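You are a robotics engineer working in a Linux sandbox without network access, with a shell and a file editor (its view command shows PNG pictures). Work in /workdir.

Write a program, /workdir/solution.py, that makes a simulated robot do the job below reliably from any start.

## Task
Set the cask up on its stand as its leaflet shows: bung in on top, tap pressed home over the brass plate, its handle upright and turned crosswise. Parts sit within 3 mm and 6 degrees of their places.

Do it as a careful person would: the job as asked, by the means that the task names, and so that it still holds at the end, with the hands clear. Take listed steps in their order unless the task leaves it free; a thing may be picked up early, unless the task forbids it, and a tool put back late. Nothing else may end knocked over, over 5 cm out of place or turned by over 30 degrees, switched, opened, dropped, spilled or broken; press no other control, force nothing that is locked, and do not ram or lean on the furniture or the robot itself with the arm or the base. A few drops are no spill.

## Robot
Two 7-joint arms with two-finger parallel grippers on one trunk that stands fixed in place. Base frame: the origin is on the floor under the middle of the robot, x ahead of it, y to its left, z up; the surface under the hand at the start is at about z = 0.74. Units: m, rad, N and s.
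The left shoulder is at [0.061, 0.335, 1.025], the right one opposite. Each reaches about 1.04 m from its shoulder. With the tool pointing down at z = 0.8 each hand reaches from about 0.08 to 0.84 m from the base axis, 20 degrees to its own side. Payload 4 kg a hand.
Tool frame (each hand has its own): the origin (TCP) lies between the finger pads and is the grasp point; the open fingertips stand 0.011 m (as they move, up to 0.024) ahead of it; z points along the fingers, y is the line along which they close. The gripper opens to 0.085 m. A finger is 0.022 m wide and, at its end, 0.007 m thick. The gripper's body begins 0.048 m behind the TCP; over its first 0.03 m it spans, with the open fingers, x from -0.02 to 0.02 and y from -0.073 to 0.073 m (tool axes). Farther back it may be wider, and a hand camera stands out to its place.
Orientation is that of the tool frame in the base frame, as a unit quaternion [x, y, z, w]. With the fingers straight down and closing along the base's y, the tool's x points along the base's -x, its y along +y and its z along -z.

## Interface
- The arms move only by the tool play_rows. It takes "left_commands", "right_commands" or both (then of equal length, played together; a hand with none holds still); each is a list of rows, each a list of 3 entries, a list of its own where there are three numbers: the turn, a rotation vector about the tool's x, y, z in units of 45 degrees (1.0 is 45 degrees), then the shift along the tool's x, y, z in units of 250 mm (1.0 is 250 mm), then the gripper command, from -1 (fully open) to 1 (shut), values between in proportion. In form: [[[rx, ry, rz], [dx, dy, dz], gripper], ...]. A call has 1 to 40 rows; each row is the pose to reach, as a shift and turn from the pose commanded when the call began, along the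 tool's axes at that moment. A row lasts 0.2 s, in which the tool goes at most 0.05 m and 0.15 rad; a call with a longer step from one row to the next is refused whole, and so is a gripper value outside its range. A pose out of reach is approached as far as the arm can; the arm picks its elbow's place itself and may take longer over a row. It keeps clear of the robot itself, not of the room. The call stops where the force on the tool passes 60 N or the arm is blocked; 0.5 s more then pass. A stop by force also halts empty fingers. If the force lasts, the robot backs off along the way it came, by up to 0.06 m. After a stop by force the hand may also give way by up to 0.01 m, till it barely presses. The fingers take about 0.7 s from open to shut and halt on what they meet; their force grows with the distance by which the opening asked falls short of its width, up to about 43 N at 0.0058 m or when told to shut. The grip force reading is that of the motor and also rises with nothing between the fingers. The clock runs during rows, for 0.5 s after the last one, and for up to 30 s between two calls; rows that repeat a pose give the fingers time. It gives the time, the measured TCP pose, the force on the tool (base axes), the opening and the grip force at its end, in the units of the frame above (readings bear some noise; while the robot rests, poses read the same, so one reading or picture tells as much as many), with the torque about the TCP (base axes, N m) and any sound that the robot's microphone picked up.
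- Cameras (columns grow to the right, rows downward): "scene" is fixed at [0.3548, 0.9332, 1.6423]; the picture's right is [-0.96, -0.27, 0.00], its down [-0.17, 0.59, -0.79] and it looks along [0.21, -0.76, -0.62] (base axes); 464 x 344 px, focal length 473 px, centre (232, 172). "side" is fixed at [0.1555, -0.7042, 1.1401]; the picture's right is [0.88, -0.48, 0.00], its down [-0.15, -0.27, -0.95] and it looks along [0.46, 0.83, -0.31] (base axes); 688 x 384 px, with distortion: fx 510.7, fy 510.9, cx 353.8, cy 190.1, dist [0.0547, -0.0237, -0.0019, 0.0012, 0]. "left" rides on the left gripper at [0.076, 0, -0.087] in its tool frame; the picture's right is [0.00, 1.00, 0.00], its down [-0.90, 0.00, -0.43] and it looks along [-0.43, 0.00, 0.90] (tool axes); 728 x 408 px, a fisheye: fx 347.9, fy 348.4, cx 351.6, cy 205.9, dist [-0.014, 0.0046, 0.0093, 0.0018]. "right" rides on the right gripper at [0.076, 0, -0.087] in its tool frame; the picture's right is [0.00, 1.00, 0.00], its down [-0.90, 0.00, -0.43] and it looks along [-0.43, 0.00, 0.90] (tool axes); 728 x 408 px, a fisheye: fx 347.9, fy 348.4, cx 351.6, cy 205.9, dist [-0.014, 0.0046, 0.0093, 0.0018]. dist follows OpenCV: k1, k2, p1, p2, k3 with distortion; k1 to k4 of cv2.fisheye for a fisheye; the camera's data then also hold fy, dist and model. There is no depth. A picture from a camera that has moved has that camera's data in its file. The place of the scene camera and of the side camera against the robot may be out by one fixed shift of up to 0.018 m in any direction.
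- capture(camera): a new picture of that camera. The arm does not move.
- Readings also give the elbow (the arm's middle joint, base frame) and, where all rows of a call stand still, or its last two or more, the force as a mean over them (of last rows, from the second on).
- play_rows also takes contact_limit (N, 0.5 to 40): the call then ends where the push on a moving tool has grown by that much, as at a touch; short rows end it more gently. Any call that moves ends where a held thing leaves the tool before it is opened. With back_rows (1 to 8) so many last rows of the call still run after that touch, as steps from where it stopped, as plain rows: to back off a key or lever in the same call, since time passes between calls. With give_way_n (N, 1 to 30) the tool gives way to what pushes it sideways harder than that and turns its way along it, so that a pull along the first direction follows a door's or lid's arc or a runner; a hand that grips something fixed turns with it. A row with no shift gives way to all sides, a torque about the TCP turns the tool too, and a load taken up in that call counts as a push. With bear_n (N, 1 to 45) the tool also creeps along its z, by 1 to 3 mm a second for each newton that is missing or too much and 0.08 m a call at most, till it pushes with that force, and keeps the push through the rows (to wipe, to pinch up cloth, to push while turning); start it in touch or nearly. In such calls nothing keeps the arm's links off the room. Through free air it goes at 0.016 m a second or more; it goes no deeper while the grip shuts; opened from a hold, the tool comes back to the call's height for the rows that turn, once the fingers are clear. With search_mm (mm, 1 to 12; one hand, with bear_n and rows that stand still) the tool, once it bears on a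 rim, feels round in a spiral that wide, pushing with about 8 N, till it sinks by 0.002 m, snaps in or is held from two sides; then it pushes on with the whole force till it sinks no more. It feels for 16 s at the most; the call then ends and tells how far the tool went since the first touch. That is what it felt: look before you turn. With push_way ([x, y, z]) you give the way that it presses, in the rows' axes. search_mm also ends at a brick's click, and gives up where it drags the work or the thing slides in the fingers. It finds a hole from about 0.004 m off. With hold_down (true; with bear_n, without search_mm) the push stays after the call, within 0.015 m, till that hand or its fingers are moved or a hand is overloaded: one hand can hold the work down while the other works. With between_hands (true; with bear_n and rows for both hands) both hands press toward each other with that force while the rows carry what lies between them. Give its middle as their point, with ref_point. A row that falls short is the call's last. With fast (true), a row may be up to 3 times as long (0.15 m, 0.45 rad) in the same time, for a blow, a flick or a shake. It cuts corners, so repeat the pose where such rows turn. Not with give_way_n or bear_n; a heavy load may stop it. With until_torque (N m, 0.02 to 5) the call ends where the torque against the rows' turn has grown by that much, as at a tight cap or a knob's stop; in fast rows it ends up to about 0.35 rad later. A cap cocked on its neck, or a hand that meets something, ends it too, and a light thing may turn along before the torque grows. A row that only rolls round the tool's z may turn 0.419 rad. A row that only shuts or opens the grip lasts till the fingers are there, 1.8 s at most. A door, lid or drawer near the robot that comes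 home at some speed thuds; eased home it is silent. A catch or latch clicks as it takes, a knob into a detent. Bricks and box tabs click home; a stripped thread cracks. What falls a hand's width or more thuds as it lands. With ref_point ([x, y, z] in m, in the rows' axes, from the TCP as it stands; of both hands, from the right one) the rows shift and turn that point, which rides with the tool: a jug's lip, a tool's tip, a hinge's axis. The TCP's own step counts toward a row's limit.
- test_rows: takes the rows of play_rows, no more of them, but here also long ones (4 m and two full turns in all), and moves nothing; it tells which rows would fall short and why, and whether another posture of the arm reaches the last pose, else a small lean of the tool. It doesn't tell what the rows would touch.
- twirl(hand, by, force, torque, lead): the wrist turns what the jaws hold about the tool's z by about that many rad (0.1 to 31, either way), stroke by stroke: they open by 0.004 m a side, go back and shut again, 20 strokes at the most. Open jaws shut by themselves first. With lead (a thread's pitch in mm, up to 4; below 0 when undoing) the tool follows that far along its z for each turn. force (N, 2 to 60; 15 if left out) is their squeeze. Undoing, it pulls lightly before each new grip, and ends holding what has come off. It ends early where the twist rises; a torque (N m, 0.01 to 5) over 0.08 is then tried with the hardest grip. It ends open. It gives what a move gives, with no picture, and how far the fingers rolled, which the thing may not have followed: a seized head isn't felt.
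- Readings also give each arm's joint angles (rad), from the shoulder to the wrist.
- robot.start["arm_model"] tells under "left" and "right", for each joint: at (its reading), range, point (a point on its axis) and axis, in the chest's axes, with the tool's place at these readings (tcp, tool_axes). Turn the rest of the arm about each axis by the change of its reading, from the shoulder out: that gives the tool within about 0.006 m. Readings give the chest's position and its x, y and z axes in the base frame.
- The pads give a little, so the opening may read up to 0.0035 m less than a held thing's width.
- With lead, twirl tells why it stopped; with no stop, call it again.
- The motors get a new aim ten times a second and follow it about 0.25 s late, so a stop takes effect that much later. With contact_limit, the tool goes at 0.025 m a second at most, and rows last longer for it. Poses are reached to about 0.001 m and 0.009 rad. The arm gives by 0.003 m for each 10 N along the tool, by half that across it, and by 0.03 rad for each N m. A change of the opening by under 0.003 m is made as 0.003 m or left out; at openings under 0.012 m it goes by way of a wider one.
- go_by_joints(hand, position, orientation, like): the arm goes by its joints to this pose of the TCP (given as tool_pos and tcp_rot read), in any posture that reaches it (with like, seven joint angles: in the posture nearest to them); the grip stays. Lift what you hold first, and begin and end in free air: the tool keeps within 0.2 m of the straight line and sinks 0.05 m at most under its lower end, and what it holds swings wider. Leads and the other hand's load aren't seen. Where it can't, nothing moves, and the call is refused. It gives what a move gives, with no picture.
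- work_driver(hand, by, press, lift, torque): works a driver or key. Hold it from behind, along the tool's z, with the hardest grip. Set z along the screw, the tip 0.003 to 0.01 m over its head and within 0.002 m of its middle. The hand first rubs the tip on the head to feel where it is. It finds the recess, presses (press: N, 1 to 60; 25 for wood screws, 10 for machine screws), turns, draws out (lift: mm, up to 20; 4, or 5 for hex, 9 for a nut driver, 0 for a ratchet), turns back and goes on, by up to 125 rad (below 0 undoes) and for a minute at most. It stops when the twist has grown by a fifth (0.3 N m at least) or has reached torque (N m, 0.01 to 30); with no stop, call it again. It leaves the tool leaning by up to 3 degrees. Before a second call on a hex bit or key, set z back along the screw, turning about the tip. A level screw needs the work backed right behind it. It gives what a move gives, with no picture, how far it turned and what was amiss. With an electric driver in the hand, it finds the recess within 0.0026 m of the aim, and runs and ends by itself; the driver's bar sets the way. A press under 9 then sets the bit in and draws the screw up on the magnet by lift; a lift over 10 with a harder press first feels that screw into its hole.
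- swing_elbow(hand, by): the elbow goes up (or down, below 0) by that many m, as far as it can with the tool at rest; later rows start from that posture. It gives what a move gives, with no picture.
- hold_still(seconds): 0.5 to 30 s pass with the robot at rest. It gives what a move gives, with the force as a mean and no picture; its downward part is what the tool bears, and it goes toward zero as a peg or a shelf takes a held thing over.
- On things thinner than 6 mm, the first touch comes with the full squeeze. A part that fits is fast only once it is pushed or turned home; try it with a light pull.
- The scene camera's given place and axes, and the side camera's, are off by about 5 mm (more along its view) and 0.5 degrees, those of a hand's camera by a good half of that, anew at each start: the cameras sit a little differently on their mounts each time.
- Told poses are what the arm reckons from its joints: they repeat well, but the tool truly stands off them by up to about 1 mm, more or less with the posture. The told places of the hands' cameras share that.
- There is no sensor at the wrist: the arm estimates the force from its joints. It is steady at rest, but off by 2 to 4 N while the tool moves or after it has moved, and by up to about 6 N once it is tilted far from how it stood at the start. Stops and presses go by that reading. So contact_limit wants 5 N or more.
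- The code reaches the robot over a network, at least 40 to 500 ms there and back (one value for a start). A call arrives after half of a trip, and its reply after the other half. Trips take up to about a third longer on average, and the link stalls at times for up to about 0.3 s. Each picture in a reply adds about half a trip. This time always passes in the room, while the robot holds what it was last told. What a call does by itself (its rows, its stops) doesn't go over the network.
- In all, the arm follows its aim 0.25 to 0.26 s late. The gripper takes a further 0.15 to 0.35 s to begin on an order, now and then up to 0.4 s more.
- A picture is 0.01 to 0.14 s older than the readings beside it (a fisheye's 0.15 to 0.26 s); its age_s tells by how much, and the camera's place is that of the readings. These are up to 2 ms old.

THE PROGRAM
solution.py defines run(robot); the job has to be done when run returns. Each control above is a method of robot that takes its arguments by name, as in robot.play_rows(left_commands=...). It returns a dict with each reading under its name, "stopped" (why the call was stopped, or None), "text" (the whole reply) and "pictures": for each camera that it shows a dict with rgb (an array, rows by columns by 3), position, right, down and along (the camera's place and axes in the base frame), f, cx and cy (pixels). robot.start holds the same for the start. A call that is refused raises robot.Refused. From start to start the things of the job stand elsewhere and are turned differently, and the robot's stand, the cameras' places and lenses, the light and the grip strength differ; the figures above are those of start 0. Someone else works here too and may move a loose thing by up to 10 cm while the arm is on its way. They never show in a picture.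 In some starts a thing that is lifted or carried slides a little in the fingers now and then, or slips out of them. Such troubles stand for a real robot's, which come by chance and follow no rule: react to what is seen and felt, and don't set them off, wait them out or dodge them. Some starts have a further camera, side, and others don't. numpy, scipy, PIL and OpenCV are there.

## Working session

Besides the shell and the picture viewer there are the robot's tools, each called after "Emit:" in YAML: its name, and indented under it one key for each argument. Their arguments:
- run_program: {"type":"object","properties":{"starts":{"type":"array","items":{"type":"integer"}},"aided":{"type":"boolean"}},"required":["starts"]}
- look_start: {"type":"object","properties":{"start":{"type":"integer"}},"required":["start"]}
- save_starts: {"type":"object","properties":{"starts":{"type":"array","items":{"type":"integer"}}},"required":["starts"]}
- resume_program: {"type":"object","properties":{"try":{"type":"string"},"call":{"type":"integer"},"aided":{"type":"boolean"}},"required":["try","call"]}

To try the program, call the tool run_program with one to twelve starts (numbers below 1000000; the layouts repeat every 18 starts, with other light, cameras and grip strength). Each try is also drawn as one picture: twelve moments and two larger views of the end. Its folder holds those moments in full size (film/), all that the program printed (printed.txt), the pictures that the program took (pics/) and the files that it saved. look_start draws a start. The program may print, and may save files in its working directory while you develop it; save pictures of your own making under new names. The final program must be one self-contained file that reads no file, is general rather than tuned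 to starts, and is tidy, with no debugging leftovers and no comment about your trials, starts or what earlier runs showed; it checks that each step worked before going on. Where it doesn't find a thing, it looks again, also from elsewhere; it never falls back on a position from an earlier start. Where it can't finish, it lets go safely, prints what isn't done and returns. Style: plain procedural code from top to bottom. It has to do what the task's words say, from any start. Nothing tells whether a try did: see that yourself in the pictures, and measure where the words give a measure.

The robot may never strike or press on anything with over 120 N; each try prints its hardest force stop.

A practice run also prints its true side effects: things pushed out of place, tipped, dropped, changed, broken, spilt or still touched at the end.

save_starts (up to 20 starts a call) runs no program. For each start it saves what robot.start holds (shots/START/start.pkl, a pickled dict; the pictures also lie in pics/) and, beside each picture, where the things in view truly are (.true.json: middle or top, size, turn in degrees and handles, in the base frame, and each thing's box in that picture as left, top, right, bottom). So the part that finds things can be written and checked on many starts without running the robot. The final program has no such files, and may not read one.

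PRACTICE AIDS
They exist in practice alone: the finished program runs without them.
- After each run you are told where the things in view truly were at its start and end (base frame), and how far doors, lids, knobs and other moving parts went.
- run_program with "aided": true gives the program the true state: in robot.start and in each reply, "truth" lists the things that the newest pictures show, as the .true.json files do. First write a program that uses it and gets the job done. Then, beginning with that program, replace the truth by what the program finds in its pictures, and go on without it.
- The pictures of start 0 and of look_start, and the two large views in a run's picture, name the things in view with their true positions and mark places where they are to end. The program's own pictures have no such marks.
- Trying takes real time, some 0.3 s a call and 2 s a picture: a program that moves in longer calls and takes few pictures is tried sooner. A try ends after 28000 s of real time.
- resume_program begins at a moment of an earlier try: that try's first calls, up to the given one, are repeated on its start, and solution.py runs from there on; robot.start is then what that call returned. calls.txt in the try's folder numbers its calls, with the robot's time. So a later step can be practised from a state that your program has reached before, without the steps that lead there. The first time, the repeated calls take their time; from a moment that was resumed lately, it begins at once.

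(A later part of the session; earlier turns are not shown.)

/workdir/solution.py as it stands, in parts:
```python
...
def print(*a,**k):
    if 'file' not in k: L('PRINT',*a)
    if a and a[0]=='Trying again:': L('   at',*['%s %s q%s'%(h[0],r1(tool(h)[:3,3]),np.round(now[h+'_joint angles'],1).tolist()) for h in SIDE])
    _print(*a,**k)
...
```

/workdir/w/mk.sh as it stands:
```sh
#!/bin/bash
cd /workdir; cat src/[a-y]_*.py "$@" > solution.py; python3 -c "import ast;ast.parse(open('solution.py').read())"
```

```bash
cd /workdir; cp -r src src_049; w/mk.sh; python3 - <<'E'
import ast,collections
s=open('/workdir/solution.py').read(); t=ast.parse(s)
uses=collections.Counter(n.id for n in ast.walk(t) if isinstance(n,ast.Name) and isinstance(n.ctx,ast.Load))
for n in t.body:
    names=[n.name] if isinstance(n,(ast.FunctionDef,ast.ClassDef)) else [x.id for g in getattr(n,'targets',[]) for x in ast.walk(g) if isinstance(x,ast.Name)] if isinstance(n,ast.Assign) else [a.asname or a.name for a in n.names] if isinstance(n,(ast.Import,ast.ImportFrom)) else []
    for k in names:
        if not uses[k]: print('unused',k)
tops={n.name for n in t.body if isinstance(n,ast.FunctionDef)}|{x.id for n in t.body if isinstance(n,ast.Assign) for g in n.targets for x in ast.walk(g) if isinstance(x,ast.Name)}
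for f in t.body:
    if isinstance(f,ast.FunctionDef):
        st={n.id for n in ast.walk(f) if isinstance(n,ast.Name) and isinstance(n.ctx,ast.Store)}|{a.arg for a in f.args.args}
        ld={n.id for n in ast.walk(f) if isinstance(n,ast.Name) and isinstance(n.ctx,ast.Load)}
        if st-ld-{'_'}: print('unused local',f.name,st-ld-{'_'})
        if st&tops: print('shadows',f.name,st&tops)
print([i+1 for i,l in enumerate(s.split('\n')) if len(l)>120], len(s.split('\n')))
import re; print([s[:m.start()].count('\n') for m in re.finditer(r'\n\n\n\n',s)])
E
sed -n 148,230p src/b_shapes.py
```

```text
unused run
shadows in_sight {'other'}
shadows fit {'calibrate'}
shadows loose {'level'}
shadows overlap {'other'}
shadows as_rows {'jaws'}
shadows ascent {'straight'}
shadows run {'robot'}
[578, 1051, 1761] 1966
[]

def box_distance(points, middle, half):
    q = np.abs(points - middle) - half
    return np.linalg.norm(np.maximum(q, 0), axis=-1) + np.minimum(q.max(-1), 0)


def rod_distance(points, axis, start, end, radius):
    along = points @ axis
    across = np.linalg.norm(points - along[..., None] * axis, axis=-1)
    return box_distance(np.stack([along, across], -1), ((start + end) / 2, 0), ((end - start) / 2, radius))


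def distance(name, points):
    """The signed distance from points in a part's own frame to its surface."""
    name = kind(name)
    if name == 'board':
        solids = FIXTURES + [((0, 0, 0), (0.1643, 0.3843, 0.005))]
        return np.min([box_distance(points, *solid) for solid in solids], 0)
    if name == 'leaflet':
        return np.maximum(box_distance(points, (0.1, 0, 0.13), (0.1, 0.21, 0.135)), points @ vec(-0.892, 0, 0.453))
    if name == 'plinth':
        return box_distance(points, 0, (0.105, 0.07, 0.009))
    if name == 'cradle':
        hollow = ARC_RADIUS - np.hypot(points[..., 1], points[..., 2] - ARC_MIDDLE)
        return np.maximum(box_distance(points, 0, (0.006, 0.05, 0.031)), hollow)
    if name == 'cask':
        length, across = np.abs(points[..., 0]), np.hypot(points[..., 1], points[..., 2])
        solid = np.maximum(length - 0.075, across - belly(np.minimum(length, 0.075)))
        return np.maximum(solid, np.minimum(length - 0.0684, 0.0398 - across))
    if name == 'tap':
        return np.minimum(box_distance(points, (-0.0095, 0, 0), (0.0195, 0.011, 0.011)),
                          rod_distance(points, X, 0, 0.027, 0.0051) - 0.0015)
    if name == 'handle':
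        return np.minimum(box_distance(points, (0, 0, 0.0162), (0.0043, 0.0157, 0.0067)) - 0.002,
                          rod_distance(points, Z, -0.0222, 0.01, 0.0027) - 0.002)
    return np.minimum(rod_distance(points, Z, -0.0002, 0.0128, 0.014) - 0.002,
                      rod_distance(points, Z, -0.012, 0, 0.008) - 0.002)


def outline(name, eye):
    """The edges of a part that show from eye (in its own frame): points and tangents."""
    edges = EDGES[kind(name)]
    sight = unit(eye - edges[:, :3])
    first, second = (sight * edges[:, 6:9]).sum(1), (sight * edges[:, 9:12]).sum(1)
    rounded = edges[:, 12] > 0
    shows = np.where(rounded, first * second < 0, np.maximum(first, second) > 0.12)
    edges, sight = edges[shows], sight[shows]
    out = unit(np.cross(edges[:, 3:6], sight))
    out *= np.sign((out * (edges[:, 6:9] + edges[:, 9:12])).sum(1, keepdims=True))
    points, tangents = [edges[:, :3] + edges[:, 12:] * out], [edges[:, 3:6]]
    for axis, stations, radius, slope in SHAPES[kind(name)][1]:
        radial = eye - (eye @ axis) * axis
        cosine = (radius + slope * (eye @ axis - stations)) / (np.linalg.norm(radial) + 1e-9)
        grazes = np.abs(cosine) < 0.95
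        for side in (1, -1):
            out = (np.outer(cosine[grazes], unit(radial))
                   + np.outer(side * np.sqrt(1 - cosine[grazes] ** 2), np.cross(axis, unit(radial))))
            points.append(np.outer(stations[grazes], axis) + radius[grazes, None] * out)
            tangents.append(unit(np.cross(out - np.outer(slope[grazes], axis), eye - points[-1])))
    points, tangents = np.vstack(points), np.vstack(tangents)
    rays = points[:, None] + unit(eye - points)[:, None] * np.geomspace(0.001, 0.08, 14)[:, None]
    free = distance(name, rays).min(1) > -0.0003
    return points[free], tangents[free]


def finger_reach(opening):
    """How far the fingertips stand ahead of the TCP."""
    return np.sqrt(0.0565 ** 2 - (opening / 2 - 0.005) ** 2) - 0.0315


def hand_boxes(opening):
    """Boxes (middle, half sizes) round a gripper, its wrist and its camera, in the tool frame."""
    tip, inner = finger_reach(opening), opening / 2
    boxes = [((0, 0, -0.064), (0.02, max(0.064, inner + 0.031), 0.016)),
             ((0, 0, -0.15), (0.047, 0.047, 0.072)),
             ((0.083, 0, -0.101), (0.024, 0.022, 0.024)),
             ((0.06, 0, -0.17), (0.035, 0.046, 0.025))]
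    for s in (1, -1):
        boxes += [((0, s * (inner + 0.004), tip - 0.019), (0.011, 0.004, 0.019)),
                  ((0, s * (inner + 0.011), tip - 0.026), (0.008, 0.004, 0.014)),
                  ((0, s * (inner + 0.011), tip - 0.054), (0.019, 0.012, 0.016)),
                  ((0, s * (inner + 0.028), tip - 0.06), (0.014, 0.008, 0.012))]
    return boxes
```

```bash
cd /workdir && ls src w runs | head -120 && wc -l src/*.py solution.py
```

```text
runs:
002_start7
003_start7
004_start7
005_start7
006_start7
007_start7
008_start7
009_start7
010_start7
011_start7
012_start7
013_start11
013_start15
013_start4
013_start5
014_start10
014_start6
015_start6
016_start4
016_start9
017_start7
018_start7
019_start7
035_start11
035_start13
035_start14
035_start5
035_start6
035_start9
036_start14
037_start14
038_start14
039_start14
040_start14
041_start11
042_start11
043_start11
044_start14
045_start14
046_start11
047_start9
048_start0
048_start11
048_start13
048_start14
048_start17
048_start4
049_start19
049_start20
049_start21
049_start25
049_start26
049_start4

src:
a_geom.py
b_shapes.py
c_vision.py
d_search.py
e_motion.py
f_room.py
g_find.py
h_grasp.py
i_fit.py
j_cask.py
k_main.py

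w:
all13.pkl
base.py
bundle.pkl
bundle.py
c.sh
cam.py
dev.py
e1.py
e10.py
e11.py
e12.py
e2.py
e3.py
e4.py
e5.py
e6.py
e7.py
e8.py
e9.py
fix.py
hook.py
kin.py
lg.sh
m1.png
m2.png
mk.sh
mkres.py
mode.py
mont.py
mount7.pkl
post.py
pr.sh
replay.py
show.py
st.py
state.py
sub.py
sum.sh
t1.py
t10.py
t11.py
t12.py
t13.py
t14.py
t15.py
t16.py
t17.py
t18.py
t19.py
t2.py
t3.py
   100 src/a_geom.py
   230 src/b_shapes.py
   158 src/c_vision.py
   206 src/d_search.py
   178 src/e_motion.py
   108 src/f_room.py
   109 src/g_find.py
   262 src/h_grasp.py
   347 src/i_fit.py
   150 src/j_cask.py
   117 src/k_main.py
  1965 solution.py
  3930 total
```

```bash
cd /workdir && cat src/a_geom.py src/b_shapes.py src/c_vision.py
```

```text
"""Sets the counter cask up as its leaflet shows: cradles, cask, tap, handle, bung.

Every part is found in the hand cameras' pictures by fitting its outline. Poses are 4 x 4
matrices in the base frame; a part's own frame has its origin in the middle of its box and
its axes as they lie in the finished assembly (x from the tap toward the far head, z up).
"""
from contextlib import suppress
from functools import cache
import heapq
from itertools import product

import cv2
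import numpy as np
from scipy.linalg import block_diag
from scipy.spatial.transform import Rotation

X, Y, Z = np.eye(3)
TABLE = 0.74
WIDE = 0.085
SIDE = {'right': -1, 'left': 1}
POSTURE = np.array([-0.53, 0.25, -0.52, 1.55, 0.12, 1.36, 1.92])    # the joint angles of an arm that waits

robot = None    # the robot's interface
now = {}        # its latest readings
aim = {}        # the pose last asked of each hand
asked = {}      # the opening last asked of each gripper
bias = {}       # the shift that makes each arm's readings agree with the right arm's
mount = {}      # the correction of each hand camera's told place
world = {}      # the pose of every part found so far
held = {}       # hand -> (part, the part's pose in the tool frame, its width between the pads)
done = {}       # the parts that are in place, each with its pose on what bears it
snapped = set()  # the parts that were heard to snap home
doubted = set()  # the parts that have to be looked for again
setbacks = []   # for each trouble or detour, the step that was due
chance = np.random.default_rng(0)


# ---------------------------------------------------------------- poses

def vec(*values):
    return np.array(values, float)


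def unit(v):
    return v / (np.linalg.norm(v, axis=-1, keepdims=True) + 1e-12)


def shift(*offset):
    pose = np.eye(4)
    pose[:3, 3] = np.ravel(offset)
    return pose


def turn(axis, degrees):
    pose = np.eye(4)
    pose[:3, :3] = Rotation.from_rotvec(np.radians(degrees) * axis).as_matrix()
    return pose


def inverse(pose):
    return np.linalg.inv(pose)


def apply(pose, points):
    return points @ pose[:3, :3].T + pose[:3, 3]


def placed(pose, position):
    """The same orientation at another position."""
    pose = pose.copy()
    pose[:3, 3] = position
    return pose


def nudged(pose, twist):
    """The pose shifted by twist[:3] and turned about its origin by twist[3:] (base axes)."""
    pose = pose.copy()
    pose[:3, :3] = Rotation.from_rotvec(twist[3:]).as_matrix() @ pose[:3, :3]
    pose[:3, 3] += twist[:3]
    return pose


def difference(a, b):
    """The twist that takes pose a to pose b."""
    return np.r_[b[:3, 3] - a[:3, 3], Rotation.from_matrix(b[:3, :3] @ a[:3, :3].T).as_rotvec()]


def apart(a, b):
    """How far two poses are apart, in m and degrees."""
    twist = difference(a, b)
    return np.linalg.norm(twist[:3]), np.degrees(np.linalg.norm(twist[3:]))


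def heading(pose):
    return np.degrees(np.arctan2(pose[1, 0], pose[0, 0]))


DOWN = turn(Y, 180)


# ---------------------------------------------------------------- the parts' shapes

SLOTS = (0.07, -0.01)
# the leaflet's steps: each part, what it goes into and its place there
STEPS = {
    'first cradle': ('plinth', shift(SLOTS[0], 0, 0.027)),
    'second cradle': ('plinth', shift(SLOTS[1], 0, 0.027)),
    'cask': ('plinth', shift(0.03, 0, 0.089)),
    'tap': ('cask', shift(-0.0785, 0, 0)),
    'handle': ('tap', shift(-0.0092, 0, 0.004)),
    'bung': ('cask', shift(0, 0, 0.054)),
}
# which way a part goes in, and how far
ENTRY = {'cradle': (-Z, 0.013), 'tap': (X, 0.019), 'handle': (-Z, 0.032), 'bung': (-Z, 0.015)}
PRESSED = ('tap', 'bung')
# the turns that leave a part looking the same
TWINS = {'cradle': [np.eye(4), turn(Z, 180)], 'cask': [np.eye(4)], 'tap': [np.eye(4), turn(X, 180)],
         'handle': [np.eye(4), turn(Z, 180)], 'bung': [turn(Z, a) for a in range(0, 360, 45)]}
ARC_RADIUS, ARC_MIDDLE = 0.054, 0.0617
# the holders and rails that are fixed on the board: middle and half sizes
FIXTURES = ([((-0.085, -0.23, 0.016), (0.013, 0.013, 0.011)), ((-0.085, -0.3, 0.01), (0.018, 0.018, 0.005))]
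            + [((x, -0.2, 0.009), (0.0035, 0.025, 0.004)) for x in (0.0197, 0.0403, 0.0947, 0.1153)]
            + [((0, y, 0.008), (0.045, 0.004, 0.003)) for y in (0.19, 0.25)])


def belly(x):
    """The cask's radius along its axis."""
    return 0.055 - 0.0088 * (x / 0.075) ** 2


def straight(a, b, face1, face2, step, rounding=0.0):
    """Samples of an edge as rows: point, tangent, the two faces' normals, rounding."""
    count = max(2, int(np.linalg.norm(b - a) / step))
    points = a + np.outer((np.arange(count) + 0.7) / (count + 0.4), b - a)
    return np.c_[points, np.tile(np.r_[unit(b - a), face1, face2, rounding], (count, 1))]


def circle(middle, axis, radius, step, face1, face2=None, rounding=0.0):
    """Samples of a round edge. A face is given as (outward, along the axis)."""
    count = max(16, int(2 * np.pi * radius / step))
    angle = np.arange(count)[:, None] * 2 * np.pi / count
    out = np.cos(angle) * Y + np.sin(angle) * np.cross(axis, Y)
    faces = [unit(f[0] * out + f[1] * axis) for f in (face1, face2 or face1)]
    return np.c_[middle + radius * out, np.cross(axis, out), faces[0], faces[1], np.full(count, rounding)]


def box(middle, half, step, rounding=0.0):
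    half, edges = vec(*half) - rounding, []
    for along, first, second in ((X, Y, Z), (Y, Z, X), (Z, X, Y)):
        for a in (first, -first):
            for b in (second, -second):
                corner = middle + (a + b) * half
                edges.append(straight(corner - along * half, corner + along * half, a, b, step, rounding))
    return edges


def plinth_edges():
    edges = box(vec(0, 0, 0), (0.105, 0.07, 0.009), 0.008)
    edges.append(circle(vec(-0.076, 0, 0.0096), Z, 0.022, 0.004, (0, 1)))
    for x in SLOTS:
        corners = [vec(x + a * 0.0064, b * 0.0504, 0.009) for a, b in ((-1, -1), (1, -1), (1, 1), (-1, 1))]
        edges += [straight(corners[i - 1], corners[i], Z, Z, 0.004) for i in range(4)]
    return edges


def cradle_edges():
    horn = np.arccos((ARC_MIDDLE - 0.031) / ARC_RADIUS)
    arc = [(ARC_RADIUS * np.sin(a), ARC_MIDDLE - ARC_RADIUS * np.cos(a)) for a in np.linspace(horn, -horn, 13)]
    profile = [vec(0, y, z) for y, z in [(-0.05, -0.031), (0.05, -0.031), (0.05, 0.031)] + arc + [(-0.05, 0.031)]]
    faces = [unit(np.cross(profile[i] - profile[i - 1], X)) for i in range(len(profile))]
    edges = []
    for i, corner in enumerate(profile):
        edges += [straight(profile[i - 1] + 0.006 * s, corner + 0.006 * s, faces[i], s, 0.004) for s in (X, -X)]
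        following = faces[(i + 1) % len(faces)]
        if faces[i] @ following < 0.9:
            edges.append(straight(corner - 0.006 * X, corner + 0.006 * X, faces[i], following, 0.003))
    return edges


def cask_edges():
    edges = []
    for s in (1, -1):
        for x in (0.024, 0.034, 0.062, 0.074):
            edges.append(circle(s * x * X, X, belly(x), 0.006, (1, s * 3.1 * x)))
        edges.append(circle(s * 0.0745 * X, X, 0.0455, 0.006, (1, s * 0.2), (0, s), 0.0005))
        edges.append(circle(s * 0.075 * X, X, 0.0398, 0.008, (0, s)))
    hole = circle(vec(0, 0, 0), Z, 0.0103, 0.0012, (0, 1))
    hole[:, 2] = np.sqrt(belly(hole[:, 0]) ** 2 - hole[:, 1] ** 2) - 0.0002
    return edges + [hole, circle(-0.0684 * X, X, 0.007, 0.0012, (0, -1))]


def tap_edges():
    return box(vec(-0.0095, 0, 0), (0.0195, 0.011, 0.011), 0.003) + [
        circle(vec(-0.0092, 0, s * 0.011), Z, 0.0052, 0.0015, (0, s)) for s in (1, -1)] + [
        circle(0.027 * X, X, 0.0051, 0.003, (1, 0), (0, 1), 0.0015)]


def handle_edges():
    return box(vec(0, 0, 0.0162), (0.0063, 0.0177, 0.0087), 0.002, 0.002) + [
        circle(-0.0222 * Z, Z, 0.0027, 0.002, (1, 0), (0, -1), 0.002)]


def bung_edges():
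    return [circle(0.0128 * Z, Z, 0.014, 0.002, (1, 0), (0, 1), 0.002),
            circle(-0.0002 * Z, Z, 0.014, 0.002, (1, 0), (0, -1), 0.002),
            circle(-0.012 * Z, Z, 0.008, 0.002, (1, 0), (0, -1), 0.002)]


def board_edges():
    return [e for e in box(vec(0, 0, 0), (0.1643, 0.3843, 0.005), 0.015) if e[:, 2].min() > 0]


def leaflet_edges():
    corners = [vec(x, y, z) for x, y, z in ((0, -0.21, 0), (0, 0.21, 0), (0.1345, 0.21, 0.265), (0.1345, -0.21, 0.265))]
    return [straight(corners[i - 1], corners[i], Z, Z, 0.012) for i in range(4)]


def round_side(axis, stations, radius):
    """The side of a turned piece: its axis, stations along it, and the radius and slope at each."""
    radius = np.broadcast_to(radius, stations.shape)
    return axis, stations, radius, np.gradient(radius, stations)


STAVES = np.linspace(-0.072, 0.072, 25)
SHAPES = {
    'board': (board_edges(), []),
    'leaflet': (leaflet_edges(), []),
    'plinth': (plinth_edges(), []),
    'cradle': (cradle_edges(), []),
    'cask': (cask_edges(), [round_side(X, STAVES, belly(STAVES))]),
    'tap': (tap_edges(), [round_side(X, np.linspace(0.012, 0.026, 6), 0.0066)]),
    'handle': (handle_edges(), [round_side(Z, np.linspace(-0.021, 0.005, 14), 0.0047)]),
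    'bung': (bung_edges(), [round_side(Z, np.linspace(0.001, 0.012, 6), 0.016),
                            round_side(Z, np.linspace(-0.011, -0.004, 4), 0.01)]),
}
EDGES = {name: np.vstack(shape[0]) for name, shape in SHAPES.items()}
SIZE = {name: np.linalg.norm(edges[:, :3], axis=1).max() for name, edges in EDGES.items()}


def kind(name):
    return name.split()[-1]


def due():
    """The first step that is still to do."""
    return next((name for name in STEPS if name not in done), 'last check')


def box_distance(points, middle, half):
    q = np.abs(points - middle) - half
    return np.linalg.norm(np.maximum(q, 0), axis=-1) + np.minimum(q.max(-1), 0)


def rod_distance(points, axis, start, end, radius):
    along = points @ axis
    across = np.linalg.norm(points - along[..., None] * axis, axis=-1)
    return box_distance(np.stack([along, across], -1), ((start + end) / 2, 0), ((end - start) / 2, radius))


def distance(name, points):
    """The signed distance from points in a part's own frame to its surface."""
    name = kind(name)
    if name == 'board':
        solids = FIXTURES + [((0, 0, 0), (0.1643, 0.3843, 0.005))]
        return np.min([box_distance(points, *solid) for solid in solids], 0)
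    if name == 'leaflet':
        return np.maximum(box_distance(points, (0.1, 0, 0.13), (0.1, 0.21, 0.135)), points @ vec(-0.892, 0, 0.453))
    if name == 'plinth':
        return box_distance(points, 0, (0.105, 0.07, 0.009))
    if name == 'cradle':
        hollow = ARC_RADIUS - np.hypot(points[..., 1], points[..., 2] - ARC_MIDDLE)
        return np.maximum(box_distance(points, 0, (0.006, 0.05, 0.031)), hollow)
    if name == 'cask':
        length, across = np.abs(points[..., 0]), np.hypot(points[..., 1], points[..., 2])
        solid = np.maximum(length - 0.075, across - belly(np.minimum(length, 0.075)))
        return np.maximum(solid, np.minimum(length - 0.0684, 0.0398 - across))
    if name == 'tap':
        return np.minimum(box_distance(points, (-0.0095, 0, 0), (0.0195, 0.011, 0.011)),
                          rod_distance(points, X, 0, 0.027, 0.0051) - 0.0015)
    if name == 'handle':
        return np.minimum(box_distance(points, (0, 0, 0.0162), (0.0043, 0.0157, 0.0067)) - 0.002,
                          rod_distance(points, Z, -0.0222, 0.01, 0.0027) - 0.002)
    return np.minimum(rod_distance(points, Z, -0.0002, 0.0128, 0.014) - 0.002,
                      rod_distance(points, Z, -0.012, 0, 0.008) - 0.002)


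def outline(name, eye):
    """The edges of a part that show from eye (in its own frame): points and tangents."""
    edges = EDGES[kind(name)]
    sight = unit(eye - edges[:, :3])
    first, second = (sight * edges[:, 6:9]).sum(1), (sight * edges[:, 9:12]).sum(1)
    rounded = edges[:, 12] > 0
    shows = np.where(rounded, first * second < 0, np.maximum(first, second) > 0.12)
    edges, sight = edges[shows], sight[shows]
    out = unit(np.cross(edges[:, 3:6], sight))
    out *= np.sign((out * (edges[:, 6:9] + edges[:, 9:12])).sum(1, keepdims=True))
    points, tangents = [edges[:, :3] + edges[:, 12:] * out], [edges[:, 3:6]]
    for axis, stations, radius, slope in SHAPES[kind(name)][1]:
        radial = eye - (eye @ axis) * axis
        cosine = (radius + slope * (eye @ axis - stations)) / (np.linalg.norm(radial) + 1e-9)
        grazes = np.abs(cosine) < 0.95
        for side in (1, -1):
            out = (np.outer(cosine[grazes], unit(radial))
                   + np.outer(side * np.sqrt(1 - cosine[grazes] ** 2), np.cross(axis, unit(radial))))
            points.append(np.outer(stations[grazes], axis) + radius[grazes, None] * out)
            tangents.append(unit(np.cross(out - np.outer(slope[grazes], axis), eye - points[-1])))
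    points, tangents = np.vstack(points), np.vstack(tangents)
    rays = points[:, None] + unit(eye - points)[:, None] * np.geomspace(0.001, 0.08, 14)[:, None]
    free = distance(name, rays).min(1) > -0.0003
    return points[free], tangents[free]


def finger_reach(opening):
    """How far the fingertips stand ahead of the TCP."""
    return np.sqrt(0.0565 ** 2 - (opening / 2 - 0.005) ** 2) - 0.0315


def hand_boxes(opening):
    """Boxes (middle, half sizes) round a gripper, its wrist and its camera, in the tool frame."""
    tip, inner = finger_reach(opening), opening / 2
    boxes = [((0, 0, -0.064), (0.02, max(0.064, inner + 0.031), 0.016)),
             ((0, 0, -0.15), (0.047, 0.047, 0.072)),
             ((0.083, 0, -0.101), (0.024, 0.022, 0.024)),
             ((0.06, 0, -0.17), (0.035, 0.046, 0.025))]
    for s in (1, -1):
        boxes += [((0, s * (inner + 0.004), tip - 0.019), (0.011, 0.004, 0.019)),
                  ((0, s * (inner + 0.011), tip - 0.026), (0.008, 0.004, 0.014)),
                  ((0, s * (inner + 0.011), tip - 0.054), (0.019, 0.012, 0.016)),
                  ((0, s * (inner + 0.028), tip - 0.06), (0.014, 0.008, 0.012))]
    return boxes
# ---------------------------------------------------------------- pictures

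def make_view(hand, picture, hands):
    """A hand camera's picture with all that is needed to measure in it (hands: told pose and opening)."""
    told = np.eye(4)
    u, _, v = np.linalg.svd(np.stack([picture['right'], picture['down'], picture['along']], 1))
    told[:3, :3], told[:3, 3] = u @ v, picture['position']
    image = cv2.GaussianBlur(np.asarray(picture['rgb'], np.float32), (0, 0), 0.6)
    return {'hand': hand, 'told': told, 'hands': hands, 'image': image,
            'carried': {name: world[name] for name, _, _ in held.values()},
            'focal': vec(picture['f'], picture['fy']), 'centre': vec(picture['cx'], picture['cy']),
            'dist': vec(*picture['dist'])}


def camera(view):
    return shift(bias[view['hand']]) @ view['told'] @ mount[view['hand']]


def project(view, points):
    local = apply(inverse(camera(view)), points)
    across = np.hypot(local[..., 0], local[..., 1]) + 1e-12
    angle = np.arctan2(across, local[..., 2])
    square, k = np.minimum(angle, 1.3) ** 2, view['dist']
    angle = angle * (1 + square * (k[0] + square * (k[1] + square * (k[2] + square * k[3]))))
    return local[..., :2] * (angle / across)[..., None] * view['focal'] + view['centre']


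def in_frame(view, pixels):
    rows, columns = view['image'].shape[:2]
    return ((pixels > 3).all(-1) & (pixels < (columns - 4, rows - 4)).all(-1)
            & (np.linalg.norm((pixels - view['centre']) / view['focal'], axis=-1) < 1.02))


def behind_hand(view, hand, points):
    """Which points that hand hides."""
    pose, opening = view['hands'][hand]
    to_tool = inverse(shift(bias[hand]) @ pose)
    start = apply(to_tool, camera(view)[:3, 3])
    ways = apply(to_tool, points) - start + 1e-9
    boxes = np.delete(hand_boxes(opening), [1, 2, 3] if hand == view['hand'] else [], 0)
    reach = np.sort([(boxes[:, 0] + side * (boxes[:, 1] + 0.0005) - start) / ways[:, None] for side in (1, -1)], 0)
    enter, leave = reach[0].max(2), reach[1].min(2)
    return ((enter < leave) & (enter > 0) & (enter < 0.995)).any(1)


def in_sight(view, points, name=None):
    """Which points are in the picture, hidden neither by a hand nor by another part."""
    eye = camera(view)[:3, 3]
    free = in_frame(view, project(view, points))
    for hand, (pose, _) in view['hands'].items():
        if np.linalg.norm(pose[:3, 3] - eye) < 0.35:
            free &= ~behind_hand(view, hand, points)
    ways = unit(eye - points)
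    for other, pose in {**world, **view['carried']}.items():
        along = np.maximum(0, ((pose[:3, 3] - points) * ways).sum(1))
        near = free & (np.linalg.norm(points + along[:, None] * ways - pose[:3, 3], axis=1) < SIZE[kind(other)] + 0.003)
        if other != name and near.any():
            steps = np.geomspace(0.002, 0.05, 10)
            if SIZE[kind(other)] < 0.1:
                steps = np.maximum(0.002, along[near, None] + np.linspace(-1, 1, 21) * SIZE[kind(other)])
            rays = points[near, None] + ways[near, None] * steps[..., None]
            free[near] = (distance(other, apply(inverse(pose), rays)) > np.minimum(0.001, 0.1 * steps - 0.0008)).all(1)
    return free


def visible_outline(view, name, pose):
    points, tangents = outline(name, apply(inverse(pose), camera(view)[:3, 3]))
    points, tangents = apply(pose, points), tangents @ pose[:3, :3].T
    free = in_sight(view, points, name)
    return points[free], tangents[free]


def points_shown(views, name):
    """How many points of a part's outline the pictures should show."""
    return sum(len(visible_outline(view, name, world[name])[0]) for view in views)


def normals_at(view, points, tangents):
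    pixels = project(view, points)
    along = unit(project(view, points + 0.0002 * tangents) - pixels)
    return pixels, along[:, ::-1] * (1, -1)


def match_edges(view, points, tangents, span):
    """For each point the offset (px, along its normal) of the best edge within span, and its strength."""
    pixels, normals = normals_at(view, points, tangents)
    offsets = np.arange(-span - 1.5, span + 1.6, 0.5)
    profile = 0
    for aside in (-1.5, 0, 1.5):
        line = (pixels + aside * normals[:, ::-1] * (1, -1))[:, None] + normals[:, None] * offsets[:, None]
        line = line.astype(np.float32)
        profile += cv2.remap(view['image'], line[..., 0], line[..., 1], cv2.INTER_CUBIC,
                             borderMode=cv2.BORDER_REPLICATE) / 3
    slope = np.linalg.norm(profile[:, 2:] - profile[:, :-2], axis=2)
    contrast = slope / (profile[:, 1:-1].mean(2) + 40)
    middle = slope[:, 1:-1]
    peaks = (middle >= slope[:, :-2]) & (middle > slope[:, 2:])
    offsets = offsets[2:-2]
    merit = peaks * np.minimum(contrast[:, 1:-1], 0.25) * np.exp(-0.7 * (offsets / span) ** 2)
    best, row = merit.argmax(1), np.arange(len(points))
    before, at, after = slope[row, best], slope[row, best + 1], slope[row, best + 2]
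    fine = np.clip(0.25 * (before - after) / np.minimum(before - 2 * at + after, -1e-6), -0.25, 0.25)
    strength = np.clip((contrast[row, best + 1] - 0.025) / 0.06, 0, 1) * peaks[row, best]
    return pixels, normals, offsets[best] + fine, strength


def fit(views, freedom, spans=(7, 5, 3, 2, 2), calibrate=None):
    """Moves parts in world till their outlines lie on the pictures' edges.

    freedom gives for each part a matrix whose columns are the twists by which it may be off.
    With calibrate, that hand's camera mount is corrected too. Returns for each part the share
    of its visible outline that lies on an edge.
    """
    names = list(freedom)
    sigma = block_diag(*freedom.values(), loose(4, 4, 0.4, 0.4))
    moved, support = np.zeros(len(sigma)), {}
    if calibrate:
        moved[-6:] = np.linalg.solve(sigma[-6:, -6:], difference(np.eye(4), mount[calibrate]))
    for span in spans:
        rows, misses, weights = [], [], []
        hits = {name: [] for name in names}
        for view in views:
            eye = camera(view)
            for index, name in enumerate(names):
                points, tangents = visible_outline(view, name, world[name])
                if len(points) < 4:
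                    continue
                pixels, normals, offset, strength = match_edges(view, points, tangents, span)
                pull = np.stack([((project(view, points + 1e-5 * a) - pixels) * normals).sum(1) / 1e-5
                                 for a in (X, Y, Z)], 1)
                row = np.zeros((len(points), len(sigma)))
                row[:, 6 * index:6 * index + 6] = np.c_[pull, np.cross(points - world[name][:3, 3], pull)]
                if view['hand'] == calibrate:
                    row[:, -6:] = -np.c_[pull @ eye[:3, :3], np.cross(points - eye[:3, 3], pull) @ eye[:3, :3]]
                rows.append(row @ sigma)
                misses.append(offset)
                weights.append(strength)
                hits[name].append(strength * (np.abs(offset) < 1.5))
        support = {n: np.concatenate(h).sum() / max(20, sum(map(len, h))) if h else 0.0 for n, h in hits.items()}
        if not rows:
            break
        rows, misses, weights = np.vstack(rows), np.concatenate(misses), np.concatenate(weights)
        step = np.zeros(len(sigma))
        for scale in (span, span / 2, span / 3, span / 4):
            weighted = rows.T * weights / (1 + ((misses - rows @ step) / scale) ** 2) ** 2
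            step = np.linalg.solve(weighted @ rows + np.eye(len(sigma)), weighted @ misses - moved)
        moved += step
        step = sigma @ step
        for index, name in enumerate(names):
            world[name] = nudged(world[name], step[6 * index:6 * index + 6])
        if calibrate:
            mount[calibrate] = nudged(mount[calibrate], step[-6:])
    return support


def loose(level, height, tilt, yaw):
    """How far a part may be off: across and up (mm), tilted and turned (degrees)."""
    return np.diag(np.r_[vec(level, level, height) / 1000, np.radians([tilt, tilt, yaw])])
```

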